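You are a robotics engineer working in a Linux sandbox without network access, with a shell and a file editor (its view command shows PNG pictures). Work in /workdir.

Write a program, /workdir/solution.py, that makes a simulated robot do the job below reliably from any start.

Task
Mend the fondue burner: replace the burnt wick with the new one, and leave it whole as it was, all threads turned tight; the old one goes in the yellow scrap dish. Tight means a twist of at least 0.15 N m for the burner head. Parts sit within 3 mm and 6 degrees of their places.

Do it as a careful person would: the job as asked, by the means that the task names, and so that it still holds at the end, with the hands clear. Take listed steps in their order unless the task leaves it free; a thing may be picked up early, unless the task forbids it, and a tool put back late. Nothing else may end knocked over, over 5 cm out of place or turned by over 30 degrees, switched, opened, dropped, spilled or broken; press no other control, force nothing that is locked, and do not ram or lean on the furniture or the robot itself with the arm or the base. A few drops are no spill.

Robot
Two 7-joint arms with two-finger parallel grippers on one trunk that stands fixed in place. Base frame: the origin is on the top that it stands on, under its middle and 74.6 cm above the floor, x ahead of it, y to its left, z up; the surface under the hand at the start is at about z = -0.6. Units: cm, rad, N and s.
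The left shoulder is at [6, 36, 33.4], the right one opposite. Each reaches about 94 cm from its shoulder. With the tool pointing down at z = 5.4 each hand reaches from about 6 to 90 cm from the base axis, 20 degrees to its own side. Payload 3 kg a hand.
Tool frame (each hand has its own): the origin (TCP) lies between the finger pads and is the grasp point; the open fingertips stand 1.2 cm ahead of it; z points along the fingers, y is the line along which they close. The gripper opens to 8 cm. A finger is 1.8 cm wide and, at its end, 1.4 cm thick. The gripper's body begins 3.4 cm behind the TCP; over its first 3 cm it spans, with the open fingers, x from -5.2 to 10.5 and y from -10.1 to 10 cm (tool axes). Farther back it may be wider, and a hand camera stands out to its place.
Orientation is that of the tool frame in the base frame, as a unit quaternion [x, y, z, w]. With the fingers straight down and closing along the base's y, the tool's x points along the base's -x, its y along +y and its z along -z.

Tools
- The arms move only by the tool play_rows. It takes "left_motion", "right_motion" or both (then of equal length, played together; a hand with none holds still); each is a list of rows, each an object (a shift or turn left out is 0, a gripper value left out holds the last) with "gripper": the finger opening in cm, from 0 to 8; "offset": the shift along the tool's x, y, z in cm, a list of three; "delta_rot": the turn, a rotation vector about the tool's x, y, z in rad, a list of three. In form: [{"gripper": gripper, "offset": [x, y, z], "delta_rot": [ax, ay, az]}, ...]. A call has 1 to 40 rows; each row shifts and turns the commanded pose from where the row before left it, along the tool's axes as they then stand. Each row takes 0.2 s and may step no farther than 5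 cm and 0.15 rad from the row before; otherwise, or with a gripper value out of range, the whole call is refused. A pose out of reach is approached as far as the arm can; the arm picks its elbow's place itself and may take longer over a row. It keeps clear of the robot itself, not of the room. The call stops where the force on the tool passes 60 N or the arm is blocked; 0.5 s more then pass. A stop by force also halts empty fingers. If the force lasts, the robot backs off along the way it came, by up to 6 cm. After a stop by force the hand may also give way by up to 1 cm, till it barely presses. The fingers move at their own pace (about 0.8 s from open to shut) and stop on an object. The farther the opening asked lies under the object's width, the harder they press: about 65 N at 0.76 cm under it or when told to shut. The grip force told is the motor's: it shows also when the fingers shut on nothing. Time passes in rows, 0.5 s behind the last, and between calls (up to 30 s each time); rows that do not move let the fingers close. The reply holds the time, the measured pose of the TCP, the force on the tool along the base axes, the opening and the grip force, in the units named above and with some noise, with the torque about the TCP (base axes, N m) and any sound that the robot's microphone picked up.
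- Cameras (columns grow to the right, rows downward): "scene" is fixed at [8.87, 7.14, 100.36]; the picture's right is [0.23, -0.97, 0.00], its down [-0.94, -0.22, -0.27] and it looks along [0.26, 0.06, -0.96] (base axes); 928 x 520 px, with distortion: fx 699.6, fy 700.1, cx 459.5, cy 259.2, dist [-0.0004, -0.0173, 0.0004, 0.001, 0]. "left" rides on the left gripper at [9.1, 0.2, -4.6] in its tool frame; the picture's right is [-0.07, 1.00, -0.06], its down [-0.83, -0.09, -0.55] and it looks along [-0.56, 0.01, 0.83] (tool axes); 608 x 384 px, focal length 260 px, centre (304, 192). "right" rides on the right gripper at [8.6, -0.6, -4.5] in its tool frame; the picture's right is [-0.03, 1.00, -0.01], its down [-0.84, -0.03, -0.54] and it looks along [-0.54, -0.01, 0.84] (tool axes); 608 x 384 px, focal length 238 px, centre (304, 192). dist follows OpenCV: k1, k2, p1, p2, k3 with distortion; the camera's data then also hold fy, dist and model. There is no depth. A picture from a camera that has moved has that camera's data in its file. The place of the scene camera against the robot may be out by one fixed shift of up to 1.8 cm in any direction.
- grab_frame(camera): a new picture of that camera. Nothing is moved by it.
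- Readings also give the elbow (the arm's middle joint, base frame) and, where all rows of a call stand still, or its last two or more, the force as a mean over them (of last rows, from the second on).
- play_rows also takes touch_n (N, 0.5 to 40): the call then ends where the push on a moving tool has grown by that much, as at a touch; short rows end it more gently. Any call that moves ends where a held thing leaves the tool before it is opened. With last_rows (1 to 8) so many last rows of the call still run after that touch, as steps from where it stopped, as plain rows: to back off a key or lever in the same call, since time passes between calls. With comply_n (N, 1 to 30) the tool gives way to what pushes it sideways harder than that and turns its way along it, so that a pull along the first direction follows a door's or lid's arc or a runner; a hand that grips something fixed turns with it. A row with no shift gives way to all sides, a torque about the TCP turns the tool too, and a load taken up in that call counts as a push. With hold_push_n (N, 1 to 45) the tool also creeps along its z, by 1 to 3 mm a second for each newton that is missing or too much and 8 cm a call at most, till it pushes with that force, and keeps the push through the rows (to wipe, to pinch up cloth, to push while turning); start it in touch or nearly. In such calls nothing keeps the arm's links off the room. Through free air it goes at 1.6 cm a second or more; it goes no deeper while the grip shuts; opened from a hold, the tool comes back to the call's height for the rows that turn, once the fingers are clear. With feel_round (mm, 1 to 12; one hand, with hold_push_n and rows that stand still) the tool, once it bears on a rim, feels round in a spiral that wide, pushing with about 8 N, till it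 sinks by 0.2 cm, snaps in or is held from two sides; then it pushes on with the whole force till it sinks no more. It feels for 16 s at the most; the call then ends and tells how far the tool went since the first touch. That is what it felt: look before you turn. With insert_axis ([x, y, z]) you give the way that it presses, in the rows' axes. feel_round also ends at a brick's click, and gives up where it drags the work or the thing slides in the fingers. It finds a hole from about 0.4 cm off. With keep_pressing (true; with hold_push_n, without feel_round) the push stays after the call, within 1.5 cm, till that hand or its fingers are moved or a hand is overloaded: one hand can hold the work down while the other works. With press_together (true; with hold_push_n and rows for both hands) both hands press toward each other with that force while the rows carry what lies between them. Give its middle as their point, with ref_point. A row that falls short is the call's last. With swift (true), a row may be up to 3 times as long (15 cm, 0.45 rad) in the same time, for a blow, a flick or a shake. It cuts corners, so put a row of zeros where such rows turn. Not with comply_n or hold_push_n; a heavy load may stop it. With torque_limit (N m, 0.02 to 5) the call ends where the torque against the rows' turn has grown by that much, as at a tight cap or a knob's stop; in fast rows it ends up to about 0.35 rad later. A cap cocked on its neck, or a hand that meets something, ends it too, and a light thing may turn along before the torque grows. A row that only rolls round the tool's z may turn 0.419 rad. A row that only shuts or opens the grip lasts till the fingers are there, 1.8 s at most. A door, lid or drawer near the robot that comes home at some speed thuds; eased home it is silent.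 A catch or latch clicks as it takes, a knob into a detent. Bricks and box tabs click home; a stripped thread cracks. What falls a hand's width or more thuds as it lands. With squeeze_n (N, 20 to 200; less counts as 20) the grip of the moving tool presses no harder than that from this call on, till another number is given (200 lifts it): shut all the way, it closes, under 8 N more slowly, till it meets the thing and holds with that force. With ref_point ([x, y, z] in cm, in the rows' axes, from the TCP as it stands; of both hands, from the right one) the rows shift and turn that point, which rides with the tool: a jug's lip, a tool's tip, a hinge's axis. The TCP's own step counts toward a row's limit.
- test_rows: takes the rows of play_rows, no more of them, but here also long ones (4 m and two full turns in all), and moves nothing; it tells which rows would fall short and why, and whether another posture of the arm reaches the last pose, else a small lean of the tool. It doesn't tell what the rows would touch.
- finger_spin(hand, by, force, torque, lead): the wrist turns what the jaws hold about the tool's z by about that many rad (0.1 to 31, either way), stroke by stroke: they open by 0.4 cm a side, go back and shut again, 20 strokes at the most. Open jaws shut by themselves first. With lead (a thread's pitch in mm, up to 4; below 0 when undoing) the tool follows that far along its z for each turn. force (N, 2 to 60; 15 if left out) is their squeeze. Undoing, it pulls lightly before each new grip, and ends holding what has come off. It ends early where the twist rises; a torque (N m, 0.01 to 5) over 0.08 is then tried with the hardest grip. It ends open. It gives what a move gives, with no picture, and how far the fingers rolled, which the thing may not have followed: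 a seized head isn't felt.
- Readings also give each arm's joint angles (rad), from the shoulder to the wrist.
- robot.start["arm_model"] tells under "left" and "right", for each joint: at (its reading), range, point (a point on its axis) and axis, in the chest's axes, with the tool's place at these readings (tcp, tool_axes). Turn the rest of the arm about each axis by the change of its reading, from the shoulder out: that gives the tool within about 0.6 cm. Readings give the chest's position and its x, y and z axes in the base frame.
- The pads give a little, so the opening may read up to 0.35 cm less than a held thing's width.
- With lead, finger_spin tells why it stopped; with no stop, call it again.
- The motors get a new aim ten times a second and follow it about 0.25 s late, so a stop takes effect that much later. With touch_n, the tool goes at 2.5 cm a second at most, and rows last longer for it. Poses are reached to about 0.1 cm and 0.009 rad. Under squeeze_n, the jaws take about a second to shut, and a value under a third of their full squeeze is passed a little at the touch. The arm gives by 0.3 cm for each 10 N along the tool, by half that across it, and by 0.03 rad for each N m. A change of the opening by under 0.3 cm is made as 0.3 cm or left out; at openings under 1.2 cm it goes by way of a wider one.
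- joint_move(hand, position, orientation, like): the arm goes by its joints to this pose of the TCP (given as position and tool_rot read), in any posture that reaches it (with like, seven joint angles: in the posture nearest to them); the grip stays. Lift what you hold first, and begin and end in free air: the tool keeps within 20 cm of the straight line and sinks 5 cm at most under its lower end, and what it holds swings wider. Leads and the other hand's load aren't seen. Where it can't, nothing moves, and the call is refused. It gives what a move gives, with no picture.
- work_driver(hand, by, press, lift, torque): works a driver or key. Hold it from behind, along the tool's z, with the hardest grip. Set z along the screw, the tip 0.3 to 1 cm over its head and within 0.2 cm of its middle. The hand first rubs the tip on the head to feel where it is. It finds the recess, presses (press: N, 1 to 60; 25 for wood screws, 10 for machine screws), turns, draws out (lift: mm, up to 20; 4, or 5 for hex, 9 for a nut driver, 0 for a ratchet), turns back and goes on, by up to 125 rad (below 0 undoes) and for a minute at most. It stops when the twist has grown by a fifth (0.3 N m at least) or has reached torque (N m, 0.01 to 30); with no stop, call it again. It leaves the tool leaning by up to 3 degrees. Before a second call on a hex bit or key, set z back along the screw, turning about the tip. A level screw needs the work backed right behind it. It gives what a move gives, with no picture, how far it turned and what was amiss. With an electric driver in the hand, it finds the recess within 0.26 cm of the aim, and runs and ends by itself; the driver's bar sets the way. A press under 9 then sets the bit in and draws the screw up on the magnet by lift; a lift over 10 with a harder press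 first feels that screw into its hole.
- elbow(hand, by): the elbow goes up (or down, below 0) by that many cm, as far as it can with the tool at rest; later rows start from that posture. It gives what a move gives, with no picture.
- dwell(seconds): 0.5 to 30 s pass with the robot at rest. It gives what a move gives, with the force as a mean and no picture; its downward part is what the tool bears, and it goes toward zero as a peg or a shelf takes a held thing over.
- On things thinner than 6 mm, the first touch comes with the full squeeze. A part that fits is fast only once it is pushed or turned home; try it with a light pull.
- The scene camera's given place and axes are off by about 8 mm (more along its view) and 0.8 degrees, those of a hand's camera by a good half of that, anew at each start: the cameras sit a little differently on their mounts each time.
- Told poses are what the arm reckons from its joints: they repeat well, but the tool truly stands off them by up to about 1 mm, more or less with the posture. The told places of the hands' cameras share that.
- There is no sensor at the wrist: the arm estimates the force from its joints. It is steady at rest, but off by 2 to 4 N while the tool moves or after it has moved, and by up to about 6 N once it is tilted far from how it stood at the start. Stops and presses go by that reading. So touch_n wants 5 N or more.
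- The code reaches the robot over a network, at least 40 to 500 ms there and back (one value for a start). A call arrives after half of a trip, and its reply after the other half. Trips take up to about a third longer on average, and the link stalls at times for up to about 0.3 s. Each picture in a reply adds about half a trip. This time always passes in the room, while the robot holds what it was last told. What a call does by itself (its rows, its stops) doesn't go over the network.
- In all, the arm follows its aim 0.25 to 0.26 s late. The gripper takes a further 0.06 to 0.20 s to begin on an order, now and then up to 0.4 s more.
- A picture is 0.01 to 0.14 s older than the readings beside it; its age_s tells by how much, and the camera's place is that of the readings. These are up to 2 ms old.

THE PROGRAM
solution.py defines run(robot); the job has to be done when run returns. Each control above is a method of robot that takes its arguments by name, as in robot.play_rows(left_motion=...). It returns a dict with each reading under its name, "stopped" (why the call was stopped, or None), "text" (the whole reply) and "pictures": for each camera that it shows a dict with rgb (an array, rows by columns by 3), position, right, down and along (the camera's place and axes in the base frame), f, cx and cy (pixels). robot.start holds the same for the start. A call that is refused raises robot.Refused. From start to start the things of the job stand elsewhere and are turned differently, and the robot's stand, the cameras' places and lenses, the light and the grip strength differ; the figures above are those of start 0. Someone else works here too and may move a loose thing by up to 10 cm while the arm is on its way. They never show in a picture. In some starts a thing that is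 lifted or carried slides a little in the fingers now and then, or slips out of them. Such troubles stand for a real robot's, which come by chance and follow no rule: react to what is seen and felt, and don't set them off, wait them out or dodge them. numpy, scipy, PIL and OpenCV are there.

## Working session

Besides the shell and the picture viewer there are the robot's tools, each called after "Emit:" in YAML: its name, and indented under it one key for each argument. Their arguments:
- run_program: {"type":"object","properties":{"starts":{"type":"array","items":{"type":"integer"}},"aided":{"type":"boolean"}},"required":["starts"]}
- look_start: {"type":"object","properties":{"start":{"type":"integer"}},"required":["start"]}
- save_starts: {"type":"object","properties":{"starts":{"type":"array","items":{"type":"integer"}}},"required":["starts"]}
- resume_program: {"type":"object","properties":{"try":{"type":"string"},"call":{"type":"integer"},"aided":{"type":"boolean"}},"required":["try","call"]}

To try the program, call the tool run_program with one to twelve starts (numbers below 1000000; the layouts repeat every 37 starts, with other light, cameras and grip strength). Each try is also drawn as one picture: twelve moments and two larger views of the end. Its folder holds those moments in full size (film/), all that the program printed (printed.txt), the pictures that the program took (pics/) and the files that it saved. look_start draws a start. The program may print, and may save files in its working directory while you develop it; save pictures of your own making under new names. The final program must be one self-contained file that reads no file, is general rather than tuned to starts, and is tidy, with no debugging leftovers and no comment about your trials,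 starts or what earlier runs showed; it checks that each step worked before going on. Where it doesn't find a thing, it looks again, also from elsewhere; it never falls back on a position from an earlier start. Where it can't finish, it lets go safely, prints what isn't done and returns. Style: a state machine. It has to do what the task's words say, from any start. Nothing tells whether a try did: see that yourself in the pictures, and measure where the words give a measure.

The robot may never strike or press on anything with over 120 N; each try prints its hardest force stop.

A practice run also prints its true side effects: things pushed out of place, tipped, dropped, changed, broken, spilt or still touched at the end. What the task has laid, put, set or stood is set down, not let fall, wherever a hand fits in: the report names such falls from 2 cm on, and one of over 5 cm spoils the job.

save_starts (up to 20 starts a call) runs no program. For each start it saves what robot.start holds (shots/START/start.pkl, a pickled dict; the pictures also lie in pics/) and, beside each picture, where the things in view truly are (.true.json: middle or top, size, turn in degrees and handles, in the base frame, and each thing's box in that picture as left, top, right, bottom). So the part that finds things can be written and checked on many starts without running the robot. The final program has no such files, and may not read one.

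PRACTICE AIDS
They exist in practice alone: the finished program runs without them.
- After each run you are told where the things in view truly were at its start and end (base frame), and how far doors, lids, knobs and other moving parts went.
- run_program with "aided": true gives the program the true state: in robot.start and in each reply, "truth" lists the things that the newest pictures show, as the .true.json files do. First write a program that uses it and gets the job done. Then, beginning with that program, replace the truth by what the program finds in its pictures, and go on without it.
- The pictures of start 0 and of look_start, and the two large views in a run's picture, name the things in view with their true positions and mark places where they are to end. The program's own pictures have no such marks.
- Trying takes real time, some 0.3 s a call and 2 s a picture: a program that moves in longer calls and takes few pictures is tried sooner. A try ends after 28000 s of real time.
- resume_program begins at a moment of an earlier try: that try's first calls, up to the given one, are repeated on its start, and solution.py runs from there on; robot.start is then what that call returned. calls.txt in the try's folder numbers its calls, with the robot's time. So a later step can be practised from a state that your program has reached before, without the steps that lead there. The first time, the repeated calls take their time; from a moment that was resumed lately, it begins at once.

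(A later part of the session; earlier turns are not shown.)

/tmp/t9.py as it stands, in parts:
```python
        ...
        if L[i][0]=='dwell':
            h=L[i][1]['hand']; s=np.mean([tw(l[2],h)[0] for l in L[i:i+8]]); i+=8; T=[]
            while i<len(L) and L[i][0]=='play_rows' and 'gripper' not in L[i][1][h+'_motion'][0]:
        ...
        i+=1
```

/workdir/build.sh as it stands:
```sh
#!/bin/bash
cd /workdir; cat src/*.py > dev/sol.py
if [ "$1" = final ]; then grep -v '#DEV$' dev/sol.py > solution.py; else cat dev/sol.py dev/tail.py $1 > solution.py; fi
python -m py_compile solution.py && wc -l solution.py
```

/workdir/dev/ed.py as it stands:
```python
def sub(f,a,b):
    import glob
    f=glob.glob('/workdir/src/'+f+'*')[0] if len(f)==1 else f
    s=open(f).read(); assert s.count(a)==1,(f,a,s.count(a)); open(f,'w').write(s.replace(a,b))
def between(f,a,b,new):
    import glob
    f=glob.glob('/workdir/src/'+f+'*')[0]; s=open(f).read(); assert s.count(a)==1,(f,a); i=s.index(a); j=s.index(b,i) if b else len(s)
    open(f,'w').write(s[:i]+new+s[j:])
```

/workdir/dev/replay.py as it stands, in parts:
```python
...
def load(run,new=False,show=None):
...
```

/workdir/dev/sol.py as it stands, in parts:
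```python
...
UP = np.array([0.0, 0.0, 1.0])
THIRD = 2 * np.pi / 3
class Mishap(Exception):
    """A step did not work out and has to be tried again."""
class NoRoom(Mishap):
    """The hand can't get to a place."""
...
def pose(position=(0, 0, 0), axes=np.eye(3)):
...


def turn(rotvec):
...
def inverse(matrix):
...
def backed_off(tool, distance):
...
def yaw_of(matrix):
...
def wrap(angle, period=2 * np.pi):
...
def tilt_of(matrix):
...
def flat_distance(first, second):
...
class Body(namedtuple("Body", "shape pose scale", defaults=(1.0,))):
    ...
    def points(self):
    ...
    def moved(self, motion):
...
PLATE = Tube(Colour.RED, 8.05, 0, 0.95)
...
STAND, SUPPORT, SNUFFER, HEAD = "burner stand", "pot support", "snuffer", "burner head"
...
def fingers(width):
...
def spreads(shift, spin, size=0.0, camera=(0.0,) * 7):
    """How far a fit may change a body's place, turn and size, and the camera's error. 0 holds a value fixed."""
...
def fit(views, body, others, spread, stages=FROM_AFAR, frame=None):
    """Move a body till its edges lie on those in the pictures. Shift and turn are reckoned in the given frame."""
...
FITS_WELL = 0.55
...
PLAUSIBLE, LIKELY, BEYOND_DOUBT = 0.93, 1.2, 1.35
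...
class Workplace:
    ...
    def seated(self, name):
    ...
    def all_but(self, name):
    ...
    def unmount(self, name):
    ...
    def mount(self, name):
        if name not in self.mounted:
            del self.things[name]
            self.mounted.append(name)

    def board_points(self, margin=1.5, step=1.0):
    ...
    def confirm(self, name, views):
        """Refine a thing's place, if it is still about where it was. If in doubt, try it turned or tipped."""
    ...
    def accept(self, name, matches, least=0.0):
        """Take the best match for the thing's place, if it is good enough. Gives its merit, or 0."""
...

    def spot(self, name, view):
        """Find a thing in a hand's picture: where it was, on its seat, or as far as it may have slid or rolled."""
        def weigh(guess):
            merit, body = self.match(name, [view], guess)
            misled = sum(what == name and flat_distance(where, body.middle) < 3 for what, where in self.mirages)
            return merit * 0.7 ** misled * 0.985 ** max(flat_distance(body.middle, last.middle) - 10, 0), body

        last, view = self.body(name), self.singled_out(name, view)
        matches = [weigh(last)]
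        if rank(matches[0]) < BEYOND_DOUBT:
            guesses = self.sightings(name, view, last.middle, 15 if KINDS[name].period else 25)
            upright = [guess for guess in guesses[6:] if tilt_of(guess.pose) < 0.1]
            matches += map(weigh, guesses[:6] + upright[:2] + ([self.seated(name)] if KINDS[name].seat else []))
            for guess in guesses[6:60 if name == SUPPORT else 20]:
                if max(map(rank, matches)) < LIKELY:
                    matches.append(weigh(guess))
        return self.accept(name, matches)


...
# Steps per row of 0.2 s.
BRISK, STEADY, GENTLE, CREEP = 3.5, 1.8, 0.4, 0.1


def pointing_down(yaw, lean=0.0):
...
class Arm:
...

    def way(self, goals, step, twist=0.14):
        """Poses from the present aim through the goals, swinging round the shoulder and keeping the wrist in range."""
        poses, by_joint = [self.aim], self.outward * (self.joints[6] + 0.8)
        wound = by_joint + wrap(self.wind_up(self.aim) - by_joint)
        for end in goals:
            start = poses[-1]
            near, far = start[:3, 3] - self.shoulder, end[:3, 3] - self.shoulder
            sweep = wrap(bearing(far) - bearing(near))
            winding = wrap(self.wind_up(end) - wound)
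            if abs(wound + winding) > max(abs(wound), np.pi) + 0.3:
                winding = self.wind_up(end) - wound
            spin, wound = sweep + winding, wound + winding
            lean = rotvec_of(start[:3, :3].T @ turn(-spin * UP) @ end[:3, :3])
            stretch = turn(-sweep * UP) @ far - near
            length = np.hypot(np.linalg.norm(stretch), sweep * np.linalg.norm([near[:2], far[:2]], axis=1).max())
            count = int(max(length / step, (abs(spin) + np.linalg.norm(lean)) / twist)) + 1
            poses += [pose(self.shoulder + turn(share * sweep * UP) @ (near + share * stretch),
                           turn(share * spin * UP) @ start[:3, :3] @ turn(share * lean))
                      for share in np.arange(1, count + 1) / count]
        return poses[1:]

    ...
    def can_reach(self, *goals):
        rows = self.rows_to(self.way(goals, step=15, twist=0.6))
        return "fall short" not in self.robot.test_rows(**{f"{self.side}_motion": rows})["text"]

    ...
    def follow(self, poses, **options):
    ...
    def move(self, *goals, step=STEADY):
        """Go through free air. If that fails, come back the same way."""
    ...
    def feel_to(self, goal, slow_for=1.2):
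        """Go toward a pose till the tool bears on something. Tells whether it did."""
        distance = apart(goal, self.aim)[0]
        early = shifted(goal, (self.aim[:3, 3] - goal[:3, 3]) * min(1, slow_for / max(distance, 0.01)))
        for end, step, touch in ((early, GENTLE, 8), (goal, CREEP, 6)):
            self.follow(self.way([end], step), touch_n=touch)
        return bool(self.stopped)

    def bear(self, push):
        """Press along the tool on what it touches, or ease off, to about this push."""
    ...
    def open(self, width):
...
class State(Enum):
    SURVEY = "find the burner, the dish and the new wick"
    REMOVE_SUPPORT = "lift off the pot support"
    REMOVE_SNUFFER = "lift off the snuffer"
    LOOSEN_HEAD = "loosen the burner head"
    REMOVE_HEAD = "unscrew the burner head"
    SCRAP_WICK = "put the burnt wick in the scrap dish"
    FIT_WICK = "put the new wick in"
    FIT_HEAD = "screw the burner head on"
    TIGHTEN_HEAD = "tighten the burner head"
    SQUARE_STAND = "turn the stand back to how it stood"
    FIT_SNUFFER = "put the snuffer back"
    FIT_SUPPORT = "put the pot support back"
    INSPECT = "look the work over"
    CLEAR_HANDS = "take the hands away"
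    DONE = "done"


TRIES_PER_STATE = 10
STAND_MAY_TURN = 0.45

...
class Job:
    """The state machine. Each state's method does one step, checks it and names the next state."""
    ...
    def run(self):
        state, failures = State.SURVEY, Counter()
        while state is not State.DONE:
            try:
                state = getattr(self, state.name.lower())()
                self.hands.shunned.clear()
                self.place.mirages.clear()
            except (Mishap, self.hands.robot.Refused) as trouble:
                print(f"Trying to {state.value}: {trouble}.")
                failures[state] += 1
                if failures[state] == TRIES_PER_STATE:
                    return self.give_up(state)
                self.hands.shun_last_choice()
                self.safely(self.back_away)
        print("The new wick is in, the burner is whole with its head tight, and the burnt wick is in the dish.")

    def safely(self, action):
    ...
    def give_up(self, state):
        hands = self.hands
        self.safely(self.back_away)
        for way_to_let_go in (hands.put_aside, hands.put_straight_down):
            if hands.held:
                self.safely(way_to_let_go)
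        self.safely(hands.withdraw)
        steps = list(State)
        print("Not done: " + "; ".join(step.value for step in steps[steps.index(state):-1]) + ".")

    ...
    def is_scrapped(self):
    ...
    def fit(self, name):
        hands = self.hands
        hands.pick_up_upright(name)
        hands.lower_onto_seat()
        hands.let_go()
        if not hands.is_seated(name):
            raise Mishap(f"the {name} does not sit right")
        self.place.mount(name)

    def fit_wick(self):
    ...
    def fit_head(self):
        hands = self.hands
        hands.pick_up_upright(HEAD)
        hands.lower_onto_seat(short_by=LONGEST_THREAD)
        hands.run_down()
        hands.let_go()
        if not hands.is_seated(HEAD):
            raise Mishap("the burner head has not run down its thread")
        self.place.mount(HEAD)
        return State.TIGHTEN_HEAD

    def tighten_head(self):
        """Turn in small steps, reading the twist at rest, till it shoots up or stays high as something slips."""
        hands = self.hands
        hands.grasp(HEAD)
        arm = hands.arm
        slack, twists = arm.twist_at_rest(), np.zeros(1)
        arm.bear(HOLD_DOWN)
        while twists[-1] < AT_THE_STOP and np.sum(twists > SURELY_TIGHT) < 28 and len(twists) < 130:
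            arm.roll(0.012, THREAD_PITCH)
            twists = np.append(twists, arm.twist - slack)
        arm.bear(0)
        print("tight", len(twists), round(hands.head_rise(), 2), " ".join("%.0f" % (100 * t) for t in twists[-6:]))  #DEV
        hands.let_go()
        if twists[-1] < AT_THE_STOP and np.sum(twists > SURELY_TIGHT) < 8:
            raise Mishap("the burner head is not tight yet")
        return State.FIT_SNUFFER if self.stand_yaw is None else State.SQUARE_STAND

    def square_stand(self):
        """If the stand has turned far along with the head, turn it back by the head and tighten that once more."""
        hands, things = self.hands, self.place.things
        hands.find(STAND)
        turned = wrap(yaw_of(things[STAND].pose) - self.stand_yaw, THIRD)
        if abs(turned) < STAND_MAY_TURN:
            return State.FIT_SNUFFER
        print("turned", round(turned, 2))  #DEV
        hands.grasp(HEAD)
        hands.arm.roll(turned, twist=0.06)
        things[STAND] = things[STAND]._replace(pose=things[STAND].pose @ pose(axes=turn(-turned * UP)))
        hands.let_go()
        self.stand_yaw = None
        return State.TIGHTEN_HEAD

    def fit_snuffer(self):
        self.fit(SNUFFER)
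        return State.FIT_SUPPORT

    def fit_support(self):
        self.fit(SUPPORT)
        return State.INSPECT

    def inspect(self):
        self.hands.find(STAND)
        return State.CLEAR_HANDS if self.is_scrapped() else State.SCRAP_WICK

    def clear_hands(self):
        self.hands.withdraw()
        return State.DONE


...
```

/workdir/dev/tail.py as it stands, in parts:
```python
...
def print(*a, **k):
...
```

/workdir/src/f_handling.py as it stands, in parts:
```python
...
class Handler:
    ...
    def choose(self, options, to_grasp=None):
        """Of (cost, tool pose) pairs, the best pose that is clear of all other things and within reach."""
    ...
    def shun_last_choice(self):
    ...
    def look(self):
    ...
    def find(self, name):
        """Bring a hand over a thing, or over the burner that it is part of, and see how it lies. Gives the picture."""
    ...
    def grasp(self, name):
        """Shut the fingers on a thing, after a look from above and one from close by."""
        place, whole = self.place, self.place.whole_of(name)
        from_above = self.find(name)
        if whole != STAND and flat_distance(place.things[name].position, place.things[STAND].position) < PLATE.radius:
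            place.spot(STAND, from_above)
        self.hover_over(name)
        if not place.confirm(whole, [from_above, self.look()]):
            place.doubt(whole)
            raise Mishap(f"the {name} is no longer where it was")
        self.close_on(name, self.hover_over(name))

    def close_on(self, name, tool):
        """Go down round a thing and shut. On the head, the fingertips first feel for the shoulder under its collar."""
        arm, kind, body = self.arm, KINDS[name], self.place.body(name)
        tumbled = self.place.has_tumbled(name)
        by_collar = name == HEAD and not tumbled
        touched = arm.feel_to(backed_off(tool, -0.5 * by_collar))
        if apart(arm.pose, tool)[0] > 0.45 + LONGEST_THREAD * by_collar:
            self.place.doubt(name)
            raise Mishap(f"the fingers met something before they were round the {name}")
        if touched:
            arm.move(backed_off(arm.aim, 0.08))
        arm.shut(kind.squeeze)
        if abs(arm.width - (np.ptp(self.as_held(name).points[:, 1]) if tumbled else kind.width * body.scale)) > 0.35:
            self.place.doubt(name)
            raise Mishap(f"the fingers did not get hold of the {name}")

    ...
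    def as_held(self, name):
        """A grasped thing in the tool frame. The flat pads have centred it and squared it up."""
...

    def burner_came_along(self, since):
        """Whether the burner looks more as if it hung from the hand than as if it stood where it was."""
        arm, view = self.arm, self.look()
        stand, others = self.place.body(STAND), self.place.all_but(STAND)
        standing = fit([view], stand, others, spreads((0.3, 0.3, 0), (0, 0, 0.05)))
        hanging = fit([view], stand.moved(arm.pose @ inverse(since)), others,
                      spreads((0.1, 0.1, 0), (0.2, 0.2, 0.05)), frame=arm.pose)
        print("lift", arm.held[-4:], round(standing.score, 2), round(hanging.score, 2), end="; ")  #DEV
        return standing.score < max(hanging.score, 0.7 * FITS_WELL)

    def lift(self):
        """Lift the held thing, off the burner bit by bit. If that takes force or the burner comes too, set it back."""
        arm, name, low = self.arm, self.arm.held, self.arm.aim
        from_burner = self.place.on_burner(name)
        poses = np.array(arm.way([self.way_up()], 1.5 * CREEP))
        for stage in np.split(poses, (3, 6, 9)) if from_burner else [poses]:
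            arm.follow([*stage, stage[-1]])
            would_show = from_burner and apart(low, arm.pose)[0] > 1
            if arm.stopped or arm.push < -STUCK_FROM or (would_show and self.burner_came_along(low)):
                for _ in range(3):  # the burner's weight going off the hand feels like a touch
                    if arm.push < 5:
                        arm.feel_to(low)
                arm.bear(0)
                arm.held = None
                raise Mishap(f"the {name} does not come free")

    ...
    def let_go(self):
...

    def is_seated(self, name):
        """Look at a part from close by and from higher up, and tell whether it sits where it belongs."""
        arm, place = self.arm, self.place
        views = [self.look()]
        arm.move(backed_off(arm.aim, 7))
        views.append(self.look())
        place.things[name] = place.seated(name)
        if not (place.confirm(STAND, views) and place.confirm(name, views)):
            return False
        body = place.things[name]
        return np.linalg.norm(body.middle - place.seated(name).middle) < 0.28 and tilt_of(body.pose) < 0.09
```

```bash
cd /workdir && sed -i "s/h=L\[i\]\[1\]\['hand'\]/h='left' if 'left_motion' in L[i+8][1] else 'right'/" /tmp/t9.py && cp /tmp/t9.py dev/twists.py && python /tmp/t9.py 036 037 040 045; python dev/replay.py 045_start26 -c 398,632 2>&1 | grep -vE 'grab|roll<tighten|twist_at|test' | cut -c1-190 > /tmp/a.txt; sed -n '/^41[0-9]/,/^426/p' /tmp/a.txt; echo ...; sed -n '/^470/,/^478/p' /tmp/a.txt; echo ...; grep -A3 -B3 'roll<square' /tmp/a.txt
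```

```text
036_start101 34 push 28..23 7 20 21 32 39 28 48
036_start101 14 push 27..24 8 23 49
036_start11 90 push 29..31 14 7 2 23 22 20 4 15 38 42 40 50 32 22 23 11 22 37
036_start33 42 push 33..25 12 8 16 13 15 20 16 27 56
036_start57 38 push 28..29 11 11 14 16 16 16 37 62
036_start7 30 push 33..30 -4 -9 -10 -14 -6 20
037_start102 26 push 28..26 8 5 5 15 51 63
037_start103 32 push 29..27 21 15 26 27 31 26 56
037_start104 34 push 27..25 23 32 37 34 38 28 46
037_start105 20 push 27..28 17 12 15 56
037_start106 30 push 33..30 6 4 5 3 13 62
037_start107 27 push 33..30 11 11 11 10 25 57
037_start108 129 push 27..27 2 4 12 13 26 22 20 15 7 10 35 40 36 24 14 -7 -9 -12 3 20 35 27 10 3 -3 -7
037_start110 49 push 30..28 8 18 12 15 25 45 42 43 39 53
037_start111 40 push 27..25 11 12 17 19 29 34 35 54
037_start112 48 push 28..28 6 2 0 10 8 16 29 16 43 61
037_start113 27 push 29..27 7 6 15 18 20 61
040_start105 15 push 27..28 14 16 33
040_start109 26 push 29..29 7 6 11 10 38 69
040_start114 54 push 29..28 7 8 13 19 26 26 31 29 28 36 56
040_start115 41 push 30..26 11 13 18 23 28 27 24 34 63
040_start116 50 push 28..21 12 22 28 28 31 42 54 31 33 55
040_start117 43 push 28..25 12 20 17 31 27 18 23 46 63
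040_start118 36 push 27..23 13 12 22 14 23 25 47 66
040_start119 20 push 30..29 10 5 16 45
040_start120 30 push 31..28 9 9 17 22 21 44
040_start121 73 push 28..25 1 1 3 5 26 42 34 18 10 2 8 37 60 54 42
040_start122 30 push 30..28 13 16 14 29 35 48
040_start123 58 push 28..22 10 -10 -13 -6 12 23 22 14 1 14 44 62
045_start14 19 push 30..28 6 4 8 32
045_start2 35 push 26..25 11 7 8 16 14 30 46
045_start2 41 push 27..26 -1 5 6 8 11 26 32 33 85
045_start20 26 push 29..26 -2 -4 3 3 33 69
045_start20 13 push 28..26 13 32 48
045_start26 92 push 23..12 -10 -1 -2 -14 0 3 21 41 30 37 28 27 17 -3 -5 26 45 39 32
045_start26 107 push 14..10 3 0 6 10 12 11 -3 9 4 4 5 15 16 11 4 25 46 38 42 37 45 27
410 t668 r shut<close_on<grasp<pick_up<pick_up_up [41.86, -32.8, 4.43] F [-1.2, 1.5, 0.0] Tz -0.09 w 2.46 j3,7 0.319 -1.243  
411 t673 r lift<pick_up<pick_up_upright [41.87, -32.82, 7.69] F [0.8, 0.3, -1.9] Tz -0.19 w 2.46 j3,7 0.569 -1.47  
413 t676 r move<travel<lower_onto_seat [36.56, -20.69, 15.9] F [0.7, -0.1, -1.6] Tz 0.08 w 2.46 j3,7 0.89 -1.274  
416 t679 r move<lower_onto_seat<fit_head [36.57, -20.67, 10.12] F [0.6, 0.4, 0.0] Tz 0.17 w 2.46 j3,7 1.068 -1.073  
419 t681 r move<lower_onto_seat<fit_head [36.62, -20.7, 9.68] F [-0.2, 0.2, -0.9] Tz -0.08 w 2.46 j3,7 1.086 -1.021  
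420 t682 r feel_to<lower_onto_seat<fit_head [36.55, -20.69, 8.82] F [0.5, -0.8, -0.2] Tz 0.02 w 2.46 j3,7 1.087 -0.866  
421 t686 r feel_to<lower_onto_seat<fit_head [36.54, -20.7, 7.34] F [-0.5, -0.6, 2.5] Tz -0.06 w 2.44 j3,7 0.843 -0.571 row 16 (right hand): TOUCH 
422 t706 r spin<run_down<fit_head [36.36, -20.56, 8.23] F [0.3, -0.2, -0.3] Tz 0.16 w 0.0 j3,7 0.853 -1.466 the grip shut on nothing ['fingers rolled: 2.443', 'strokes: 2']
423 t707 r open<let_go<fit_head [36.36, -20.56, 8.23] F [0.3, -0.2, -0.5] Tz 0.18 w 1.01 j3,7 0.853 -1.466  
424 t709 r move<let_go<fit_head [36.31, -20.53, 12.26] F [0.2, -0.7, -1.8] Tz 0.13 w 1.01 j3,7 0.846 -1.847  
426 t711 r move<is_seated<fit_head [36.3, -20.55, 19.31] F [-1.3, -0.8, -0.9] Tz 0.15 w 1.01 j3,7 0.731 -1.936  
...
...
616 t983 r feel_to<close_on<grasp [34.99, -20.3, 6.81] F [-0.1, -0.1, 1.2] Tz 0.02 w 3.78 j3,7 0.353 -0.489 row 9 (right hand): TOUCH 
617 t984 r move<close_on<grasp [34.98, -20.31, 6.88] F [0.0, 0.2, 0.8] Tz 0.16 w 3.78 j3,7 0.36 -0.497  
618 t985 r shut<close_on<grasp<square_stand [34.97, -20.3, 6.88] F [-1.0, 1.2, 0.6] Tz 0.1 w 2.48 j3,7 0.36 -0.497  
619 t988 r roll<square_stand [34.94, -20.29, 6.91] F [-2.1, -0.2, 3.9] Tz 0.02 w 2.46 j3,7 0.489 -1.353  
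620 t990 r open<let_go<square_stand [34.94, -20.29, 6.91] F [0.7, 1.0, -0.9] Tz 0.12 w 3.44 j3,7 0.49 -1.356  
621 t992 r move<let_go<square_stand [34.92, -20.28, 10.87] F [-0.4, 0.6, -1.1] Tz 0.09 w 3.44 j3,7 0.583 -1.688  
623 t994 r move<travel<look_at [35.01, -20.39, 19.63] F [0.7, 0.2, -1.1] Tz 0.01 w 3.44 j3,7 0.562 -1.543  
```

```bash
cd /workdir && grep -l turned runs/0[34]*/printed.txt; cat dev/spins.py; python dev/spins.py 045; python dev/spins.py 040;  python - <<'E'
import pickle
for s in (2,20):
  L=pickle.load(open('runs/045_start%d/log.pkl'%s,'rb')); print(s)
  last=None
  for i,(n,k,r) in enumerate(L):
    if n=='dwell' and L[i-1][0]!='dwell': print(i,'tighten')
    if n=='finger_spin': print(i,'spin',r['stopped'])
    if not isinstance(r,str) and r.get('truth') and r.get('pictures'):
        s=[(t['name'],t.get('yaw')) for t in r['truth'] if t['name'] in('burner stand',)]
        if s and (s!=last or L[i-3][0]=='finger_spin'): print(i,s,[(t.get('yaw'),t['centre']) for t in r['truth'] if t['name'] in('burner head',)]); last=s
E
```

```text
runs/036_start101/printed.txt
runs/045_start2/printed.txt
runs/045_start20/printed.txt
runs/045_start26/printed.txt
import pickle,numpy as np,glob,sys
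for pat in sys.argv[1:]:
  for f in sorted(glob.glob('/workdir/runs/%s*/log.pkl'%pat)):
    L=pickle.load(open(f,'rb')); s=f.split('/')[-2][:3]+' '+f.split('/')[-2][9:]; prev=None; d=[]; t=[]
    for i,(n,k,r) in enumerate(L):
        if isinstance(r,str) or n in('test_rows','grab_frame','start'): continue
        h=k.get('hand') or ('left' if 'left_motion' in k else 'right')
        if n=='finger_spin':
            s+=' |%s z%.2f>%.2f r%.1f %s'%(h[0],prev[h+'_position'][2],r[h+'_position'][2],r['fingers rolled'],'STOP' if r['stopped'] else '')
        if n=='dwell': d.append(r[h+'_wrist_torque'][2])
        if n=='play_rows':
            rows=k[h+'_motion']
            if len(rows)==1 and abs(rows[0].get('delta_rot',[0,0,0])[2]-0.012)<1e-6: t.append(r[h+'_wrist_torque'][2])
        prev=r
    if t: print(s,'| slack %.2f sd %.2f n %d'%(np.mean(d),np.std(d),len(t)),' '.join('%d'%(100*(x-np.mean(d))) for x in t[:60:3]))
045 14 |l z8.24>7.81 r8.5 STOP | slack -0.13 sd 0.01 n 19 24 23 19 23 26 27 82
045 2 |l z7.80>7.39 r9.1 STOP | slack -0.10 sd 0.01 n 76 23 25 18 12 18 25 26 25 24 50 38 69 1 1 9 13 8 14 6 14
045 20 |l z8.22>7.94 r8.8 STOP | slack 0.04 sd 0.00 n 39 8 10 4 12 12 10 9 52 54 -8 6 14 23
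045 26 |r z7.34>8.23 r2.4 STOP |r z7.23>6.85 r11.4 STOP | slack 0.01 sd 0.11 n 199 9 -24 12 3 -4 -9 -24 -4 28 10 4 40 32 39 44 17 49 25 41 27
040 105 |l z7.28>6.87 r15.2  |l z6.87>6.88 r0.7 STOP | slack -0.11 sd 0.01 n 15 13 18 20 19 25
040 109 |l z7.94>7.61 r7.2 STOP | slack -0.03 sd 0.01 n 26 -4 -12 -11 -4 -5 -6 -4 6 47
040 114 |r z7.40>6.87 r9.2 STOP | slack 0.17 sd 0.01 n 54 4 9 9 -6 13 19 20 23 28 28 21 38 34 24 38 32 38 56
040 115 |l z7.79>7.21 r10.3 STOP | slack -0.03 sd 0.00 n 41 12 17 20 20 22 24 30 32 32 28 28 33 32 57
040 116 |l z7.74>7.22 r13.6 STOP | slack -0.09 sd 0.00 n 50 16 24 16 35 33 42 26 29 50 48 64 55 43 31 40 51 68
040 117 |l z7.83>7.22 r11.1 STOP | slack -0.05 sd 0.00 n 43 0 7 11 14 -8 15 29 26 17 9 7 17 35 39 63
040 118 |l z7.82>7.38 r9.3 STOP | slack -0.21 sd 0.00 n 36 34 47 41 44 56 45 42 48 56 56 81 67
040 119 |r z7.90>7.38 r10.5 STOP | slack -0.09 sd 0.00 n 20 21 1 2 11 16 30 53
040 120 |l z8.31>7.79 r9.3 STOP | slack -0.05 sd 0.00 n 30 9 6 4 14 10 18 24 20 26 36
040 121 |r z8.21>7.83 r8.6 STOP | slack 0.07 sd 0.01 n 73 0 3 0 0 0 4 6 3 39 37 42 31 21 15 10 3 -2 6 19 34
040 122 |r z7.45>7.10 r7.4 STOP | slack -0.10 sd 0.01 n 30 18 12 15 12 17 22 38 35 38 37
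040 123 |r z8.40>7.91 r10.3 STOP | slack 0.08 sd 0.00 n 58 9 9 -10 -10 -18 -16 -6 9 16 23 23 20 14 12 -6 0 23 33 53 69
2
0 [('burner stand', -96.0)] [(-96.0, [34.7, -2.8, 5.0])]
70 [('burner stand', -95.0)] [(-95.0, [34.7, -2.8, 5.0])]
296 [('burner stand', -94.0)] [(-141.0, [24.7, -13.1, 2.5])]
421 spin the twist at the wrist rose to the torque asked for
424 [('burner stand', -124.0)] [(65.0, [35.9, -1.9, 5.0])]
440 tighten
493 [('burner stand', -125.0)] [(47.0, [35.9, -2.0, 5.0])]
523 tighten
581 [('burner stand', -126.0)] [(46.0, [35.9, -1.9, 5.0])]
20
0 [('burner stand', 150.0)] [(150.0, [39.1, -17.3, 5.4])]
282 [('burner stand', -58.0)] [(-142.0, [39.1, -17.3, 9.1])]
456 spin the twist at the wrist rose to the torque asked for
459 [('burner stand', -58.0)] [(84.0, [39.0, -17.1, 5.4])]
475 tighten
521 [('burner stand', -61.0)] [(68.0, [39.0, -17.2, 5.4])]
540 [('burner stand', -86.0)] [(42.0, [39.1, -17.2, 5.4])]
551 tighten
582 [('burner stand', -87.0)] [(42.0, [39.1, -17.2, 5.4])]
```

```bash
cd /workdir && python - <<'E'
import sys; sys.path.insert(0,'dev')
from ed import *
# stand is turned back by the seated pot support
sub('g','''    SQUARE_STAND = "turn the stand back to how it stood"
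    FIT_SNUFFER = "put the snuffer back"
    FIT_SUPPORT = "put the pot support back"
''','''    FIT_SNUFFER = "put the snuffer back"
    FIT_SUPPORT = "put the pot support back"
    SQUARE_BURNER = "turn the burner back to how it stood"
''')
between('g','        return State.FIT_SNUFFER if self.stand_yaw is None','    def clear_hands(self):',
'''        return State.FIT_SNUFFER

    def fit_snuffer(self):
        self.fit(SNUFFER)
        return State.FIT_SUPPORT

    def fit_support(self):
        self.fit(SUPPORT)
        return State.SQUARE_BURNER

    def square_burner(self):
        """If the stand has turned far along with the head, turn it back by the pot support."""
        hands, things = self.hands, self.place.things
        hands.find(STAND)
        turned = wrap(yaw_of(things[STAND].pose) - self.stand_yaw, THIRD)
        print("turned", round(turned, 2))  #DEV
        if abs(turned) < STAND_MAY_TURN:
            return State.INSPECT
        hands.grasp(SUPPORT)
        hands.turn_burner(-turned)
        hands.let_go()
        return State.SQUARE_BURNER if hands.is_seated(SUPPORT) else State.FIT_SUPPORT

    def inspect(self):
        return State.CLEAR_HANDS if self.is_scrapped() else State.SCRAP_WICK

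''')
E
python - <<'E'
import pickle
L=pickle.load(open('/workdir/runs/045_start14/log.pkl','rb')); last=None
for i,(n,k,r) in enumerate(L):
    if isinstance(r,str): continue
    if r.get('stopped') and 'asked' not in r['stopped']: print(i,n,r['right_position'],r['right_tool_rot'],r['right_joint angles'],r['stopped'][:260])
    if n=='play_rows' and len(list(k.values())[0])==3 and 'gripper' in list(k.values())[0][0]: print(i,'drop')
    if n=='play_rows' and k.get('squeeze_n')==200 and i>380: h='left' if 'left_motion' in k else 'right'; print(i,'shut',h,r[h+'_position'],r[h+'_width'])
    if i>380 and r.get('truth') and r.get('pictures'):
        s=[(t.get('centre'),t.get('tilt')) for t in r['truth'] if t['name'] in('burner head',)]
        if s and s!=last: print(i,s); last=s
E
```

```text
234 drop
292 drop
341 drop
384 [([27.4, 11.3, 6.4], 111)]
388 play_rows [28.02, 11.55, 6.13] [-0.166, 0.938, 0.052, 0.3] [2.21, 0.771, -0.84, 2.482, 0.279, -0.14, 0.965] stopped in row 6 (right hand): the arm was blocked (arm near the robot's body); the commanded pose is now the measured one
389 play_rows [28.11, 11.57, 4.96] [-0.165, 0.938, 0.052, 0.301] [2.176, 0.799, -0.805, 2.466, 0.283, -0.161, 0.974] stopped in row 15 (right hand): the arm was blocked (forearm on the robot's body); the commanded pose is now the measured one
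391 play_rows [28.12, 11.57, 4.96] [-0.165, 0.938, 0.052, 0.301] [2.176, 0.799, -0.805, 2.466, 0.283, -0.161, 0.974] stopped in row 1 (right hand): the arm was blocked (forearm on the robot's body); the commanded pose is now the measured one
395 [([26.8, 11.7, 3.5], 90)]
404 shut right [26.68, 11.73, 3.67] 5.49
468 shut right [26.71, 11.69, 3.76] 5.43
532 shut right [26.57, 11.54, 3.85] 5.43
537 [([26.8, 11.5, 3.5], 90)]
604 shut right [26.56, 11.54, 3.7] 5.52
609 [([26.7, 11.6, 3.5], 90)]
676 shut right [26.42, 11.35, 3.82] 5.43
681 [([26.7, 11.5, 3.5], 90)]
722 shut left [26.27, 11.35, 3.85] 5.32
726 [([26.2, -14.6, 7.1], 31)]
737 [([22.3, -16.7, 2.9], 0)]
749 shut left [22.34, -16.72, 5.32] 2.52
754 [([34.0, -2.0, 14.4], 0)]
757 [([34.1, -2.1, 8.5], 0)]
765 [([34.0, -2.0, 5.4], 0)]
780 shut left [34.02, -2.05, 7.82] 2.55
817 [([34.0, -2.1, 5.4], 0)]
833 drop
904 shut left [31.64, -27.81, 2.44] 0.92
909 drop
922 shut left [32.75, -19.02, 2.38] 0.92
```

```bash
cd /workdir && python - <<'E'
import sys; sys.path.insert(0,'dev')
from ed import *
between('g','    def square_burner(self):','    def inspect(self):',
'''    def square_burner(self):
        """If the stand has turned far along with the head, turn it back by the pot support."""
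        def turned():
            return wrap(yaw_of(self.place.things[STAND].pose) - self.stand_yaw, THIRD)

        hands = self.hands
        hands.find(STAND)
        print("turned", round(turned(), 2))  #DEV
        if abs(turned()) > STAND_MAY_TURN:
            hands.grasp(SUPPORT)
            hands.turn_burner(-turned())
            hands.let_go()
            if not hands.check_seat(SUPPORT):
                return State.FIT_SUPPORT
            if abs(turned()) > STAND_MAY_TURN:
                raise Mishap("the burner has not turned back")
        return State.INSPECT

''')
sub('g','STAND_MAY_TURN = 0.45','STAND_MAY_TURN = 0.35')
sub('g','''        if not hands.is_seated(name):
            raise Mishap(f"the {name} does not sit right")
        self.place.mount(name)
''','''        if not hands.check_seat(name):
            raise Mishap(f"the {name} does not sit right")
''')
sub('g','''        if not hands.is_seated(HEAD):
            raise Mishap("the burner head has not run down its thread")
        self.place.mount(HEAD)
''','''        if not hands.check_seat(HEAD):
            raise Mishap("the burner head has not run down its thread")
''')
between('g','        state, failures = State.SURVEY, Counter()','        print("The new wick is in',
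'''        state, tries = State.SURVEY, Counter()
        while state is not State.DONE:
            tries[state] += 1
            if tries[state] > TRIES_PER_STATE:
                return self.give_up(state)
            try:
                state = getattr(self, state.name.lower())()
                self.hands.shunned.clear()
                self.place.mirages.clear()
            except (Mishap, self.hands.robot.Refused) as trouble:
                print(f"Trying to {state.value}: {trouble}.")
                self.hands.shun_last_choice()
                self.safely(self.back_away)
''')
sub('g','''        hands = self.hands
        self.safely(self.back_away)
        for way''','''        hands = self.hands
        for way''')
between('f','    def is_seated(self, name):',None,
'''    def check_seat(self, name):
        """Look at a part from close by and from higher up. If it sits where it belongs, note that and tell so."""
        arm, place = self.arm, self.place
        views = [self.look()]
        arm.move(backed_off(arm.aim, 7))
        views.append(self.look())
        place.unmount(name)
        place.things[name] = place.seated(name)
        if place.confirm(STAND, views) and place.confirm(name, views):
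            body = place.things[name]
            if np.linalg.norm(body.middle - place.seated(name).middle) < 0.28 and tilt_of(body.pose) < 0.09:
                place.mount(name)
        return name in place.mounted

    def turn_burner(self, angle):
        """Turn the whole burner about its axis, by the pot support in the fingers."""
        stand = self.place.things[STAND]
        motions = [pose(stand.position, turn(share * angle * UP)) @ pose(-stand.position)
                   for share in np.linspace(0, 1, 20)]
        self.choose([(0, motions[-1] @ self.arm.aim)], SUPPORT)
        self.arm.move(*(motion @ self.arm.aim for motion in motions))
        self.place.things[STAND] = stand.moved(motions[-1])


''')
sub('d','''        if name not in self.mounted:
            del self.things[name]
            self.mounted.append(name)
''','''        del self.things[name]
        self.mounted.append(name)
''')
# the stand may have moved: heed every look from above
sub('f','''        if whole != STAND and flat_distance(place.things[name].position, place.things[STAND].position) < PLATE.radius:
            place.spot(STAND, from_above)
''','''        if whole != STAND:
            on_plate = flat_distance(place.things[name].position, place.things[STAND].position) < PLATE.radius
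            place.spot(STAND, from_above, least=0 if on_plate else LIKELY)  # it may have been moved into the way
''')
sub('d','    def spot(self, name, view):','    def spot(self, name, view, least=0.0):')
sub('d','''                    matches.append(weigh(guess))
        return self.accept(name, matches)''','''                    matches.append(weigh(guess))
        return self.accept(name, matches, least)''')
sub('f','''        if abs(arm.width - (np.ptp(self.as_held(name).points[:, 1]) if tumbled else kind.width * body.scale)) > 0.35:
''','''        width, leeway = (np.ptp(self.as_held(name).points[:, 1]), 0.6) if tumbled else (kind.width * body.scale, 0.35)
        if abs(arm.width - width) > leeway:
''')
between('f','    def burner_came_along(self, since):','    def lift(self):',
'''    def burner_came_along(self, since):
        """Whether the burner looks more as if it hung from the hand than as if it stood where it was."""
        arm, place, view = self.arm, self.place, self.look()
        stand, others = place.body(STAND), place.all_but(STAND)
        standing = fit([view], stand, others, spreads((0.5, 0.5, 0), (0, 0, 0.2)))
        hanging = fit([view], stand.moved(arm.pose @ inverse(since)), others,
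                      spreads((0.1, 0.1, 0), (0.2, 0.2, 0.2)), frame=arm.pose)
        if standing.score < max(hanging.score + 0.15, 0.6): print("lift", arm.held, round(standing.score, 2), round(hanging.score, 2))  #DEV
        if standing.score < max(hanging.score, 0.7 * FITS_WELL):
            return True
        place.spot(STAND, view, least=LIKELY)
        return False

''')
# slow descents, and no pushing on after a block
sub('e','''BRISK, STEADY, GENTLE, CREEP = 3.5, 1.8, 0.4, 0.1
''','''BRISK, STEADY, GENTLE, CREEP = 3.5, 1.8, 0.4, 0.1
SINKING, AMONG_THINGS = 1.0, 15.0  # under this height the hand comes down so slowly that a stop by force is soft
''')
sub('e','    def way(self, goals, step, twist=0.14):','    def way(self, goals, step, twist=0.14, sink=SINKING):')
sub('e','''            count = int(max(length / step, (abs(spin) + np.linalg.norm(lean)) / twist)) + 1
''','''            descent = -stretch[2] * (end[2, 3] < AMONG_THINGS)
            count = int(max(length / step, descent / sink, (abs(spin) + np.linalg.norm(lean)) / twist)) + 1
''')
sub('e','self.way(goals, step=15, twist=0.6)','self.way(goals, step=15, twist=0.6, sink=15)')
sub('e','''            self.follow(self.way([end], step), touch_n=touch)
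''','''            self.follow(self.way([end], step), touch_n=touch)
            if "robot's body" in self.stopped:
                raise NoRoom(f"the {self.side} arm comes too close to the robot")
''')
E
./build.sh; python - <<'E'
import pickle,glob,re,collections
c=collections.Counter()
for f in sorted(glob.glob('/workdir/runs/0[2-4]*/log.pkl')):
    for n,k,r in pickle.load(open(f,'rb')):
        if not isinstance(r,str) and r.get('stopped') and 'blocked' in r['stopped']: c[re.sub(r'.*blocked','',r['stopped']).split(';')[0],'touch_n' in k]+=1
print(c)
E
```

```text
1855 solution.py
Counter({(" (arm near the robot's body)", True): 2, (" (arm near the robot's body)", False): 1, (" (forearm on the robot's body)", True): 1, (" (forearm on the robot's body)", False): 1})
```

```bash
cd /workdir && cat > dev/turn.py <<'E'

# pretends that the stand has turned
_survey = Job.survey
def _turned_survey(self):
    state = _survey(self); self.stand_yaw += 0.7 * (-1) ** int(np.asarray(self.hands.robot.start['pictures']['scene']['rgb'], np.int64).sum())
    return state
Job.survey = _turned_survey
E
./build.sh dev/turn.py
```

```text
1862 solution.py
```

Emit:
run_program:
  starts: [26,31,7,11]
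  aided: true

```text
start 26: the program ran to its end; ended at 985 s after 596 calls; force stops 0; side effects: none; picture: runs/048_start26/film.png
truly, at the start (base frame, cm): new wick middle [63.2, -23.4, 1.6], turned 96.0 degrees; snuffer middle [36.5, -20.7, 6.8], turned 146.0 degrees; pot support middle [35.9, -21.7, 9.1], turned 146.0 degrees; burner head middle [36.5, -20.7, 4.5], turned 146.0 degrees; yellow scrap dish top [54.7, -32.7, 0.6], turned 31.0 degrees; fondue burner leaflet middle [42.2, -57.4, 12.3], turned 145.0 degrees; burner stand middle [36.5, -20.7, 4.9], turned 146.0 degrees; green work board middle [36.5, -20.7, -0.4], turned 146.0 degrees; scrap dish middle [54.7, -32.7, 1.2], turned -149.0 degrees
truly, at the end (base frame, cm): snuffer middle [36.5, -20.4, 6.8], turned 27.0 degrees; pot support middle [35.5, -20.8, 9.1], turned 107.0 degrees; burner head middle [36.6, -20.5, 4.5], turned -24.0 degrees; burnt wick middle [54.6, -32.8, 2.0], turned 110.0 degrees; yellow scrap dish top [54.7, -32.7, 0.6], turned 31.0 degrees; fondue burner leaflet middle [42.2, -57.4, 12.3], turned 145.0 degrees
! snuffer does not come free.
! snuffer does not come free.
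! new wick slipped out of fingers.
tight 75 -0.12 26 28 21 25 30 32
turned 0.66
DONE
calls 597 cpu 94

start 31: the program ran to its end; ended at 1048 s after 519 calls; force stops 0; side effects: none; picture: runs/048_start31/film.png
truly, at the start (base frame, cm): new wick middle [22.2, 19.5, 0.4], turned -15.0 degrees; snuffer middle [32.7, -1.4, 6.8], turned -104.0 degrees; pot support middle [33.8, -1.6, 9.0], turned -104.0 degrees; burner head middle [32.7, -1.4, 4.4], turned -104.0 degrees; yellow scrap dish top [40.7, 20.4, 0.5], turned -105.0 degrees; fondue burner leaflet middle [61.4, 2.8, 12.3], turned -103.0 degrees; burner stand middle [32.7, -1.4, 4.8], turned -104.0 degrees; green work board middle [32.7, -1.4, -0.4], turned -104.0 degrees; scrap dish middle [40.7, 20.4, 1.2], turned 75.0 degrees
truly, at the end (base frame, cm): snuffer middle [32.9, -1.6, 6.8], turned -16.0 degrees; pot support middle [33.8, -1.1, 9.0], turned -65.0 degrees; burner head middle [32.8, -1.5, 4.4], turned 60.0 degrees; burnt wick middle [40.7, 20.4, 1.9], turned -52.0 degrees; yellow scrap dish top [40.7, 20.4, 0.5], turned -105.0 degrees
! burnt wick slipped out of fingers.
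tight 33 -0.11 20 11 26 26 36 63
turned -1.04
DONE
calls 520 cpu 90

start 7: the program ran to its end; ended at 880 s after 493 calls; force stops 0; side effects: none; picture: runs/048_start7/film.png
truly, at the start (base frame, cm): new wick middle [18.1, 15.9, 2.0], turned -154.0 degrees; snuffer middle [29.6, -3.1, 7.4], turned -95.0 degrees; pot support middle [30.7, -3.2, 9.7], turned -95.0 degrees; burner head middle [29.6, -3.1, 4.9], turned -95.0 degrees; yellow scrap dish top [29.8, 16.4, 1.0], turned -65.0 degrees; fondue burner leaflet middle [58.0, 1.0, 12.7], turned -97.0 degrees; scrap dish middle [29.8, 16.4, 1.7], turned 115.0 degrees; burner stand middle [29.6, -3.1, 5.4], turned -95.0 degrees; green work board middle [29.6, -3.1, 0.0], turned -95.0 degrees
truly, at the end (base frame, cm): snuffer middle [29.7, -3.2, 7.4], turned -132.0 degrees; pot support middle [30.5, -3.9, 9.7], turned -133.0 degrees; burner head middle [29.7, -3.1, 4.9], turned -177.0 degrees; burnt wick middle [29.7, 16.3, 2.4], turned -90.0 degrees; yellow scrap dish top [29.8, 16.3, 1.0], turned -65.0 degrees
tight 26 -0.06 23 36 33 32 55 67
turned 0.69
DONE
calls 494 cpu 83

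start 11: the program ran to its end; ended at 913 s after 460 calls; force stops 0; side effects: none; picture: runs/048_start11/film.png
truly, at the start (base frame, cm): new wick middle [23.8, 21.2, 1.8], turned 144.0 degrees; snuffer middle [32.4, 3.5, 7.0], turned -95.0 degrees; pot support middle [33.5, 3.4, 9.2], turned -95.0 degrees; burner head middle [32.4, 3.5, 4.7], turned -95.0 degrees; yellow scrap dish top [36.6, 29.5, 0.8], turned 59.0 degrees; fondue burner leaflet middle [62.2, 20.8, 12.6], turned -94.0 degrees; scrap dish middle [36.6, 29.5, 1.5], turned -121.0 degrees; burner stand middle [32.4, 3.5, 5.1], turned -95.0 degrees; green work board middle [32.4, 3.5, -0.1], turned -95.0 degrees
truly, at the end (base frame, cm): snuffer middle [32.3, 3.7, 7.0], turned -38.0 degrees; pot support middle [33.2, 4.3, 9.2], turned -56.0 degrees; burner head middle [32.3, 3.7, 4.7], turned 34.0 degrees; burnt wick middle [36.7, 29.2, 2.2], turned -110.0 degrees; yellow scrap dish top [36.6, 29.5, 0.8], turned 59.0 degrees
tight 23 -0.07 14 23 18 51 54 64
turned -0.7
DONE
calls 461 cpu 71
```

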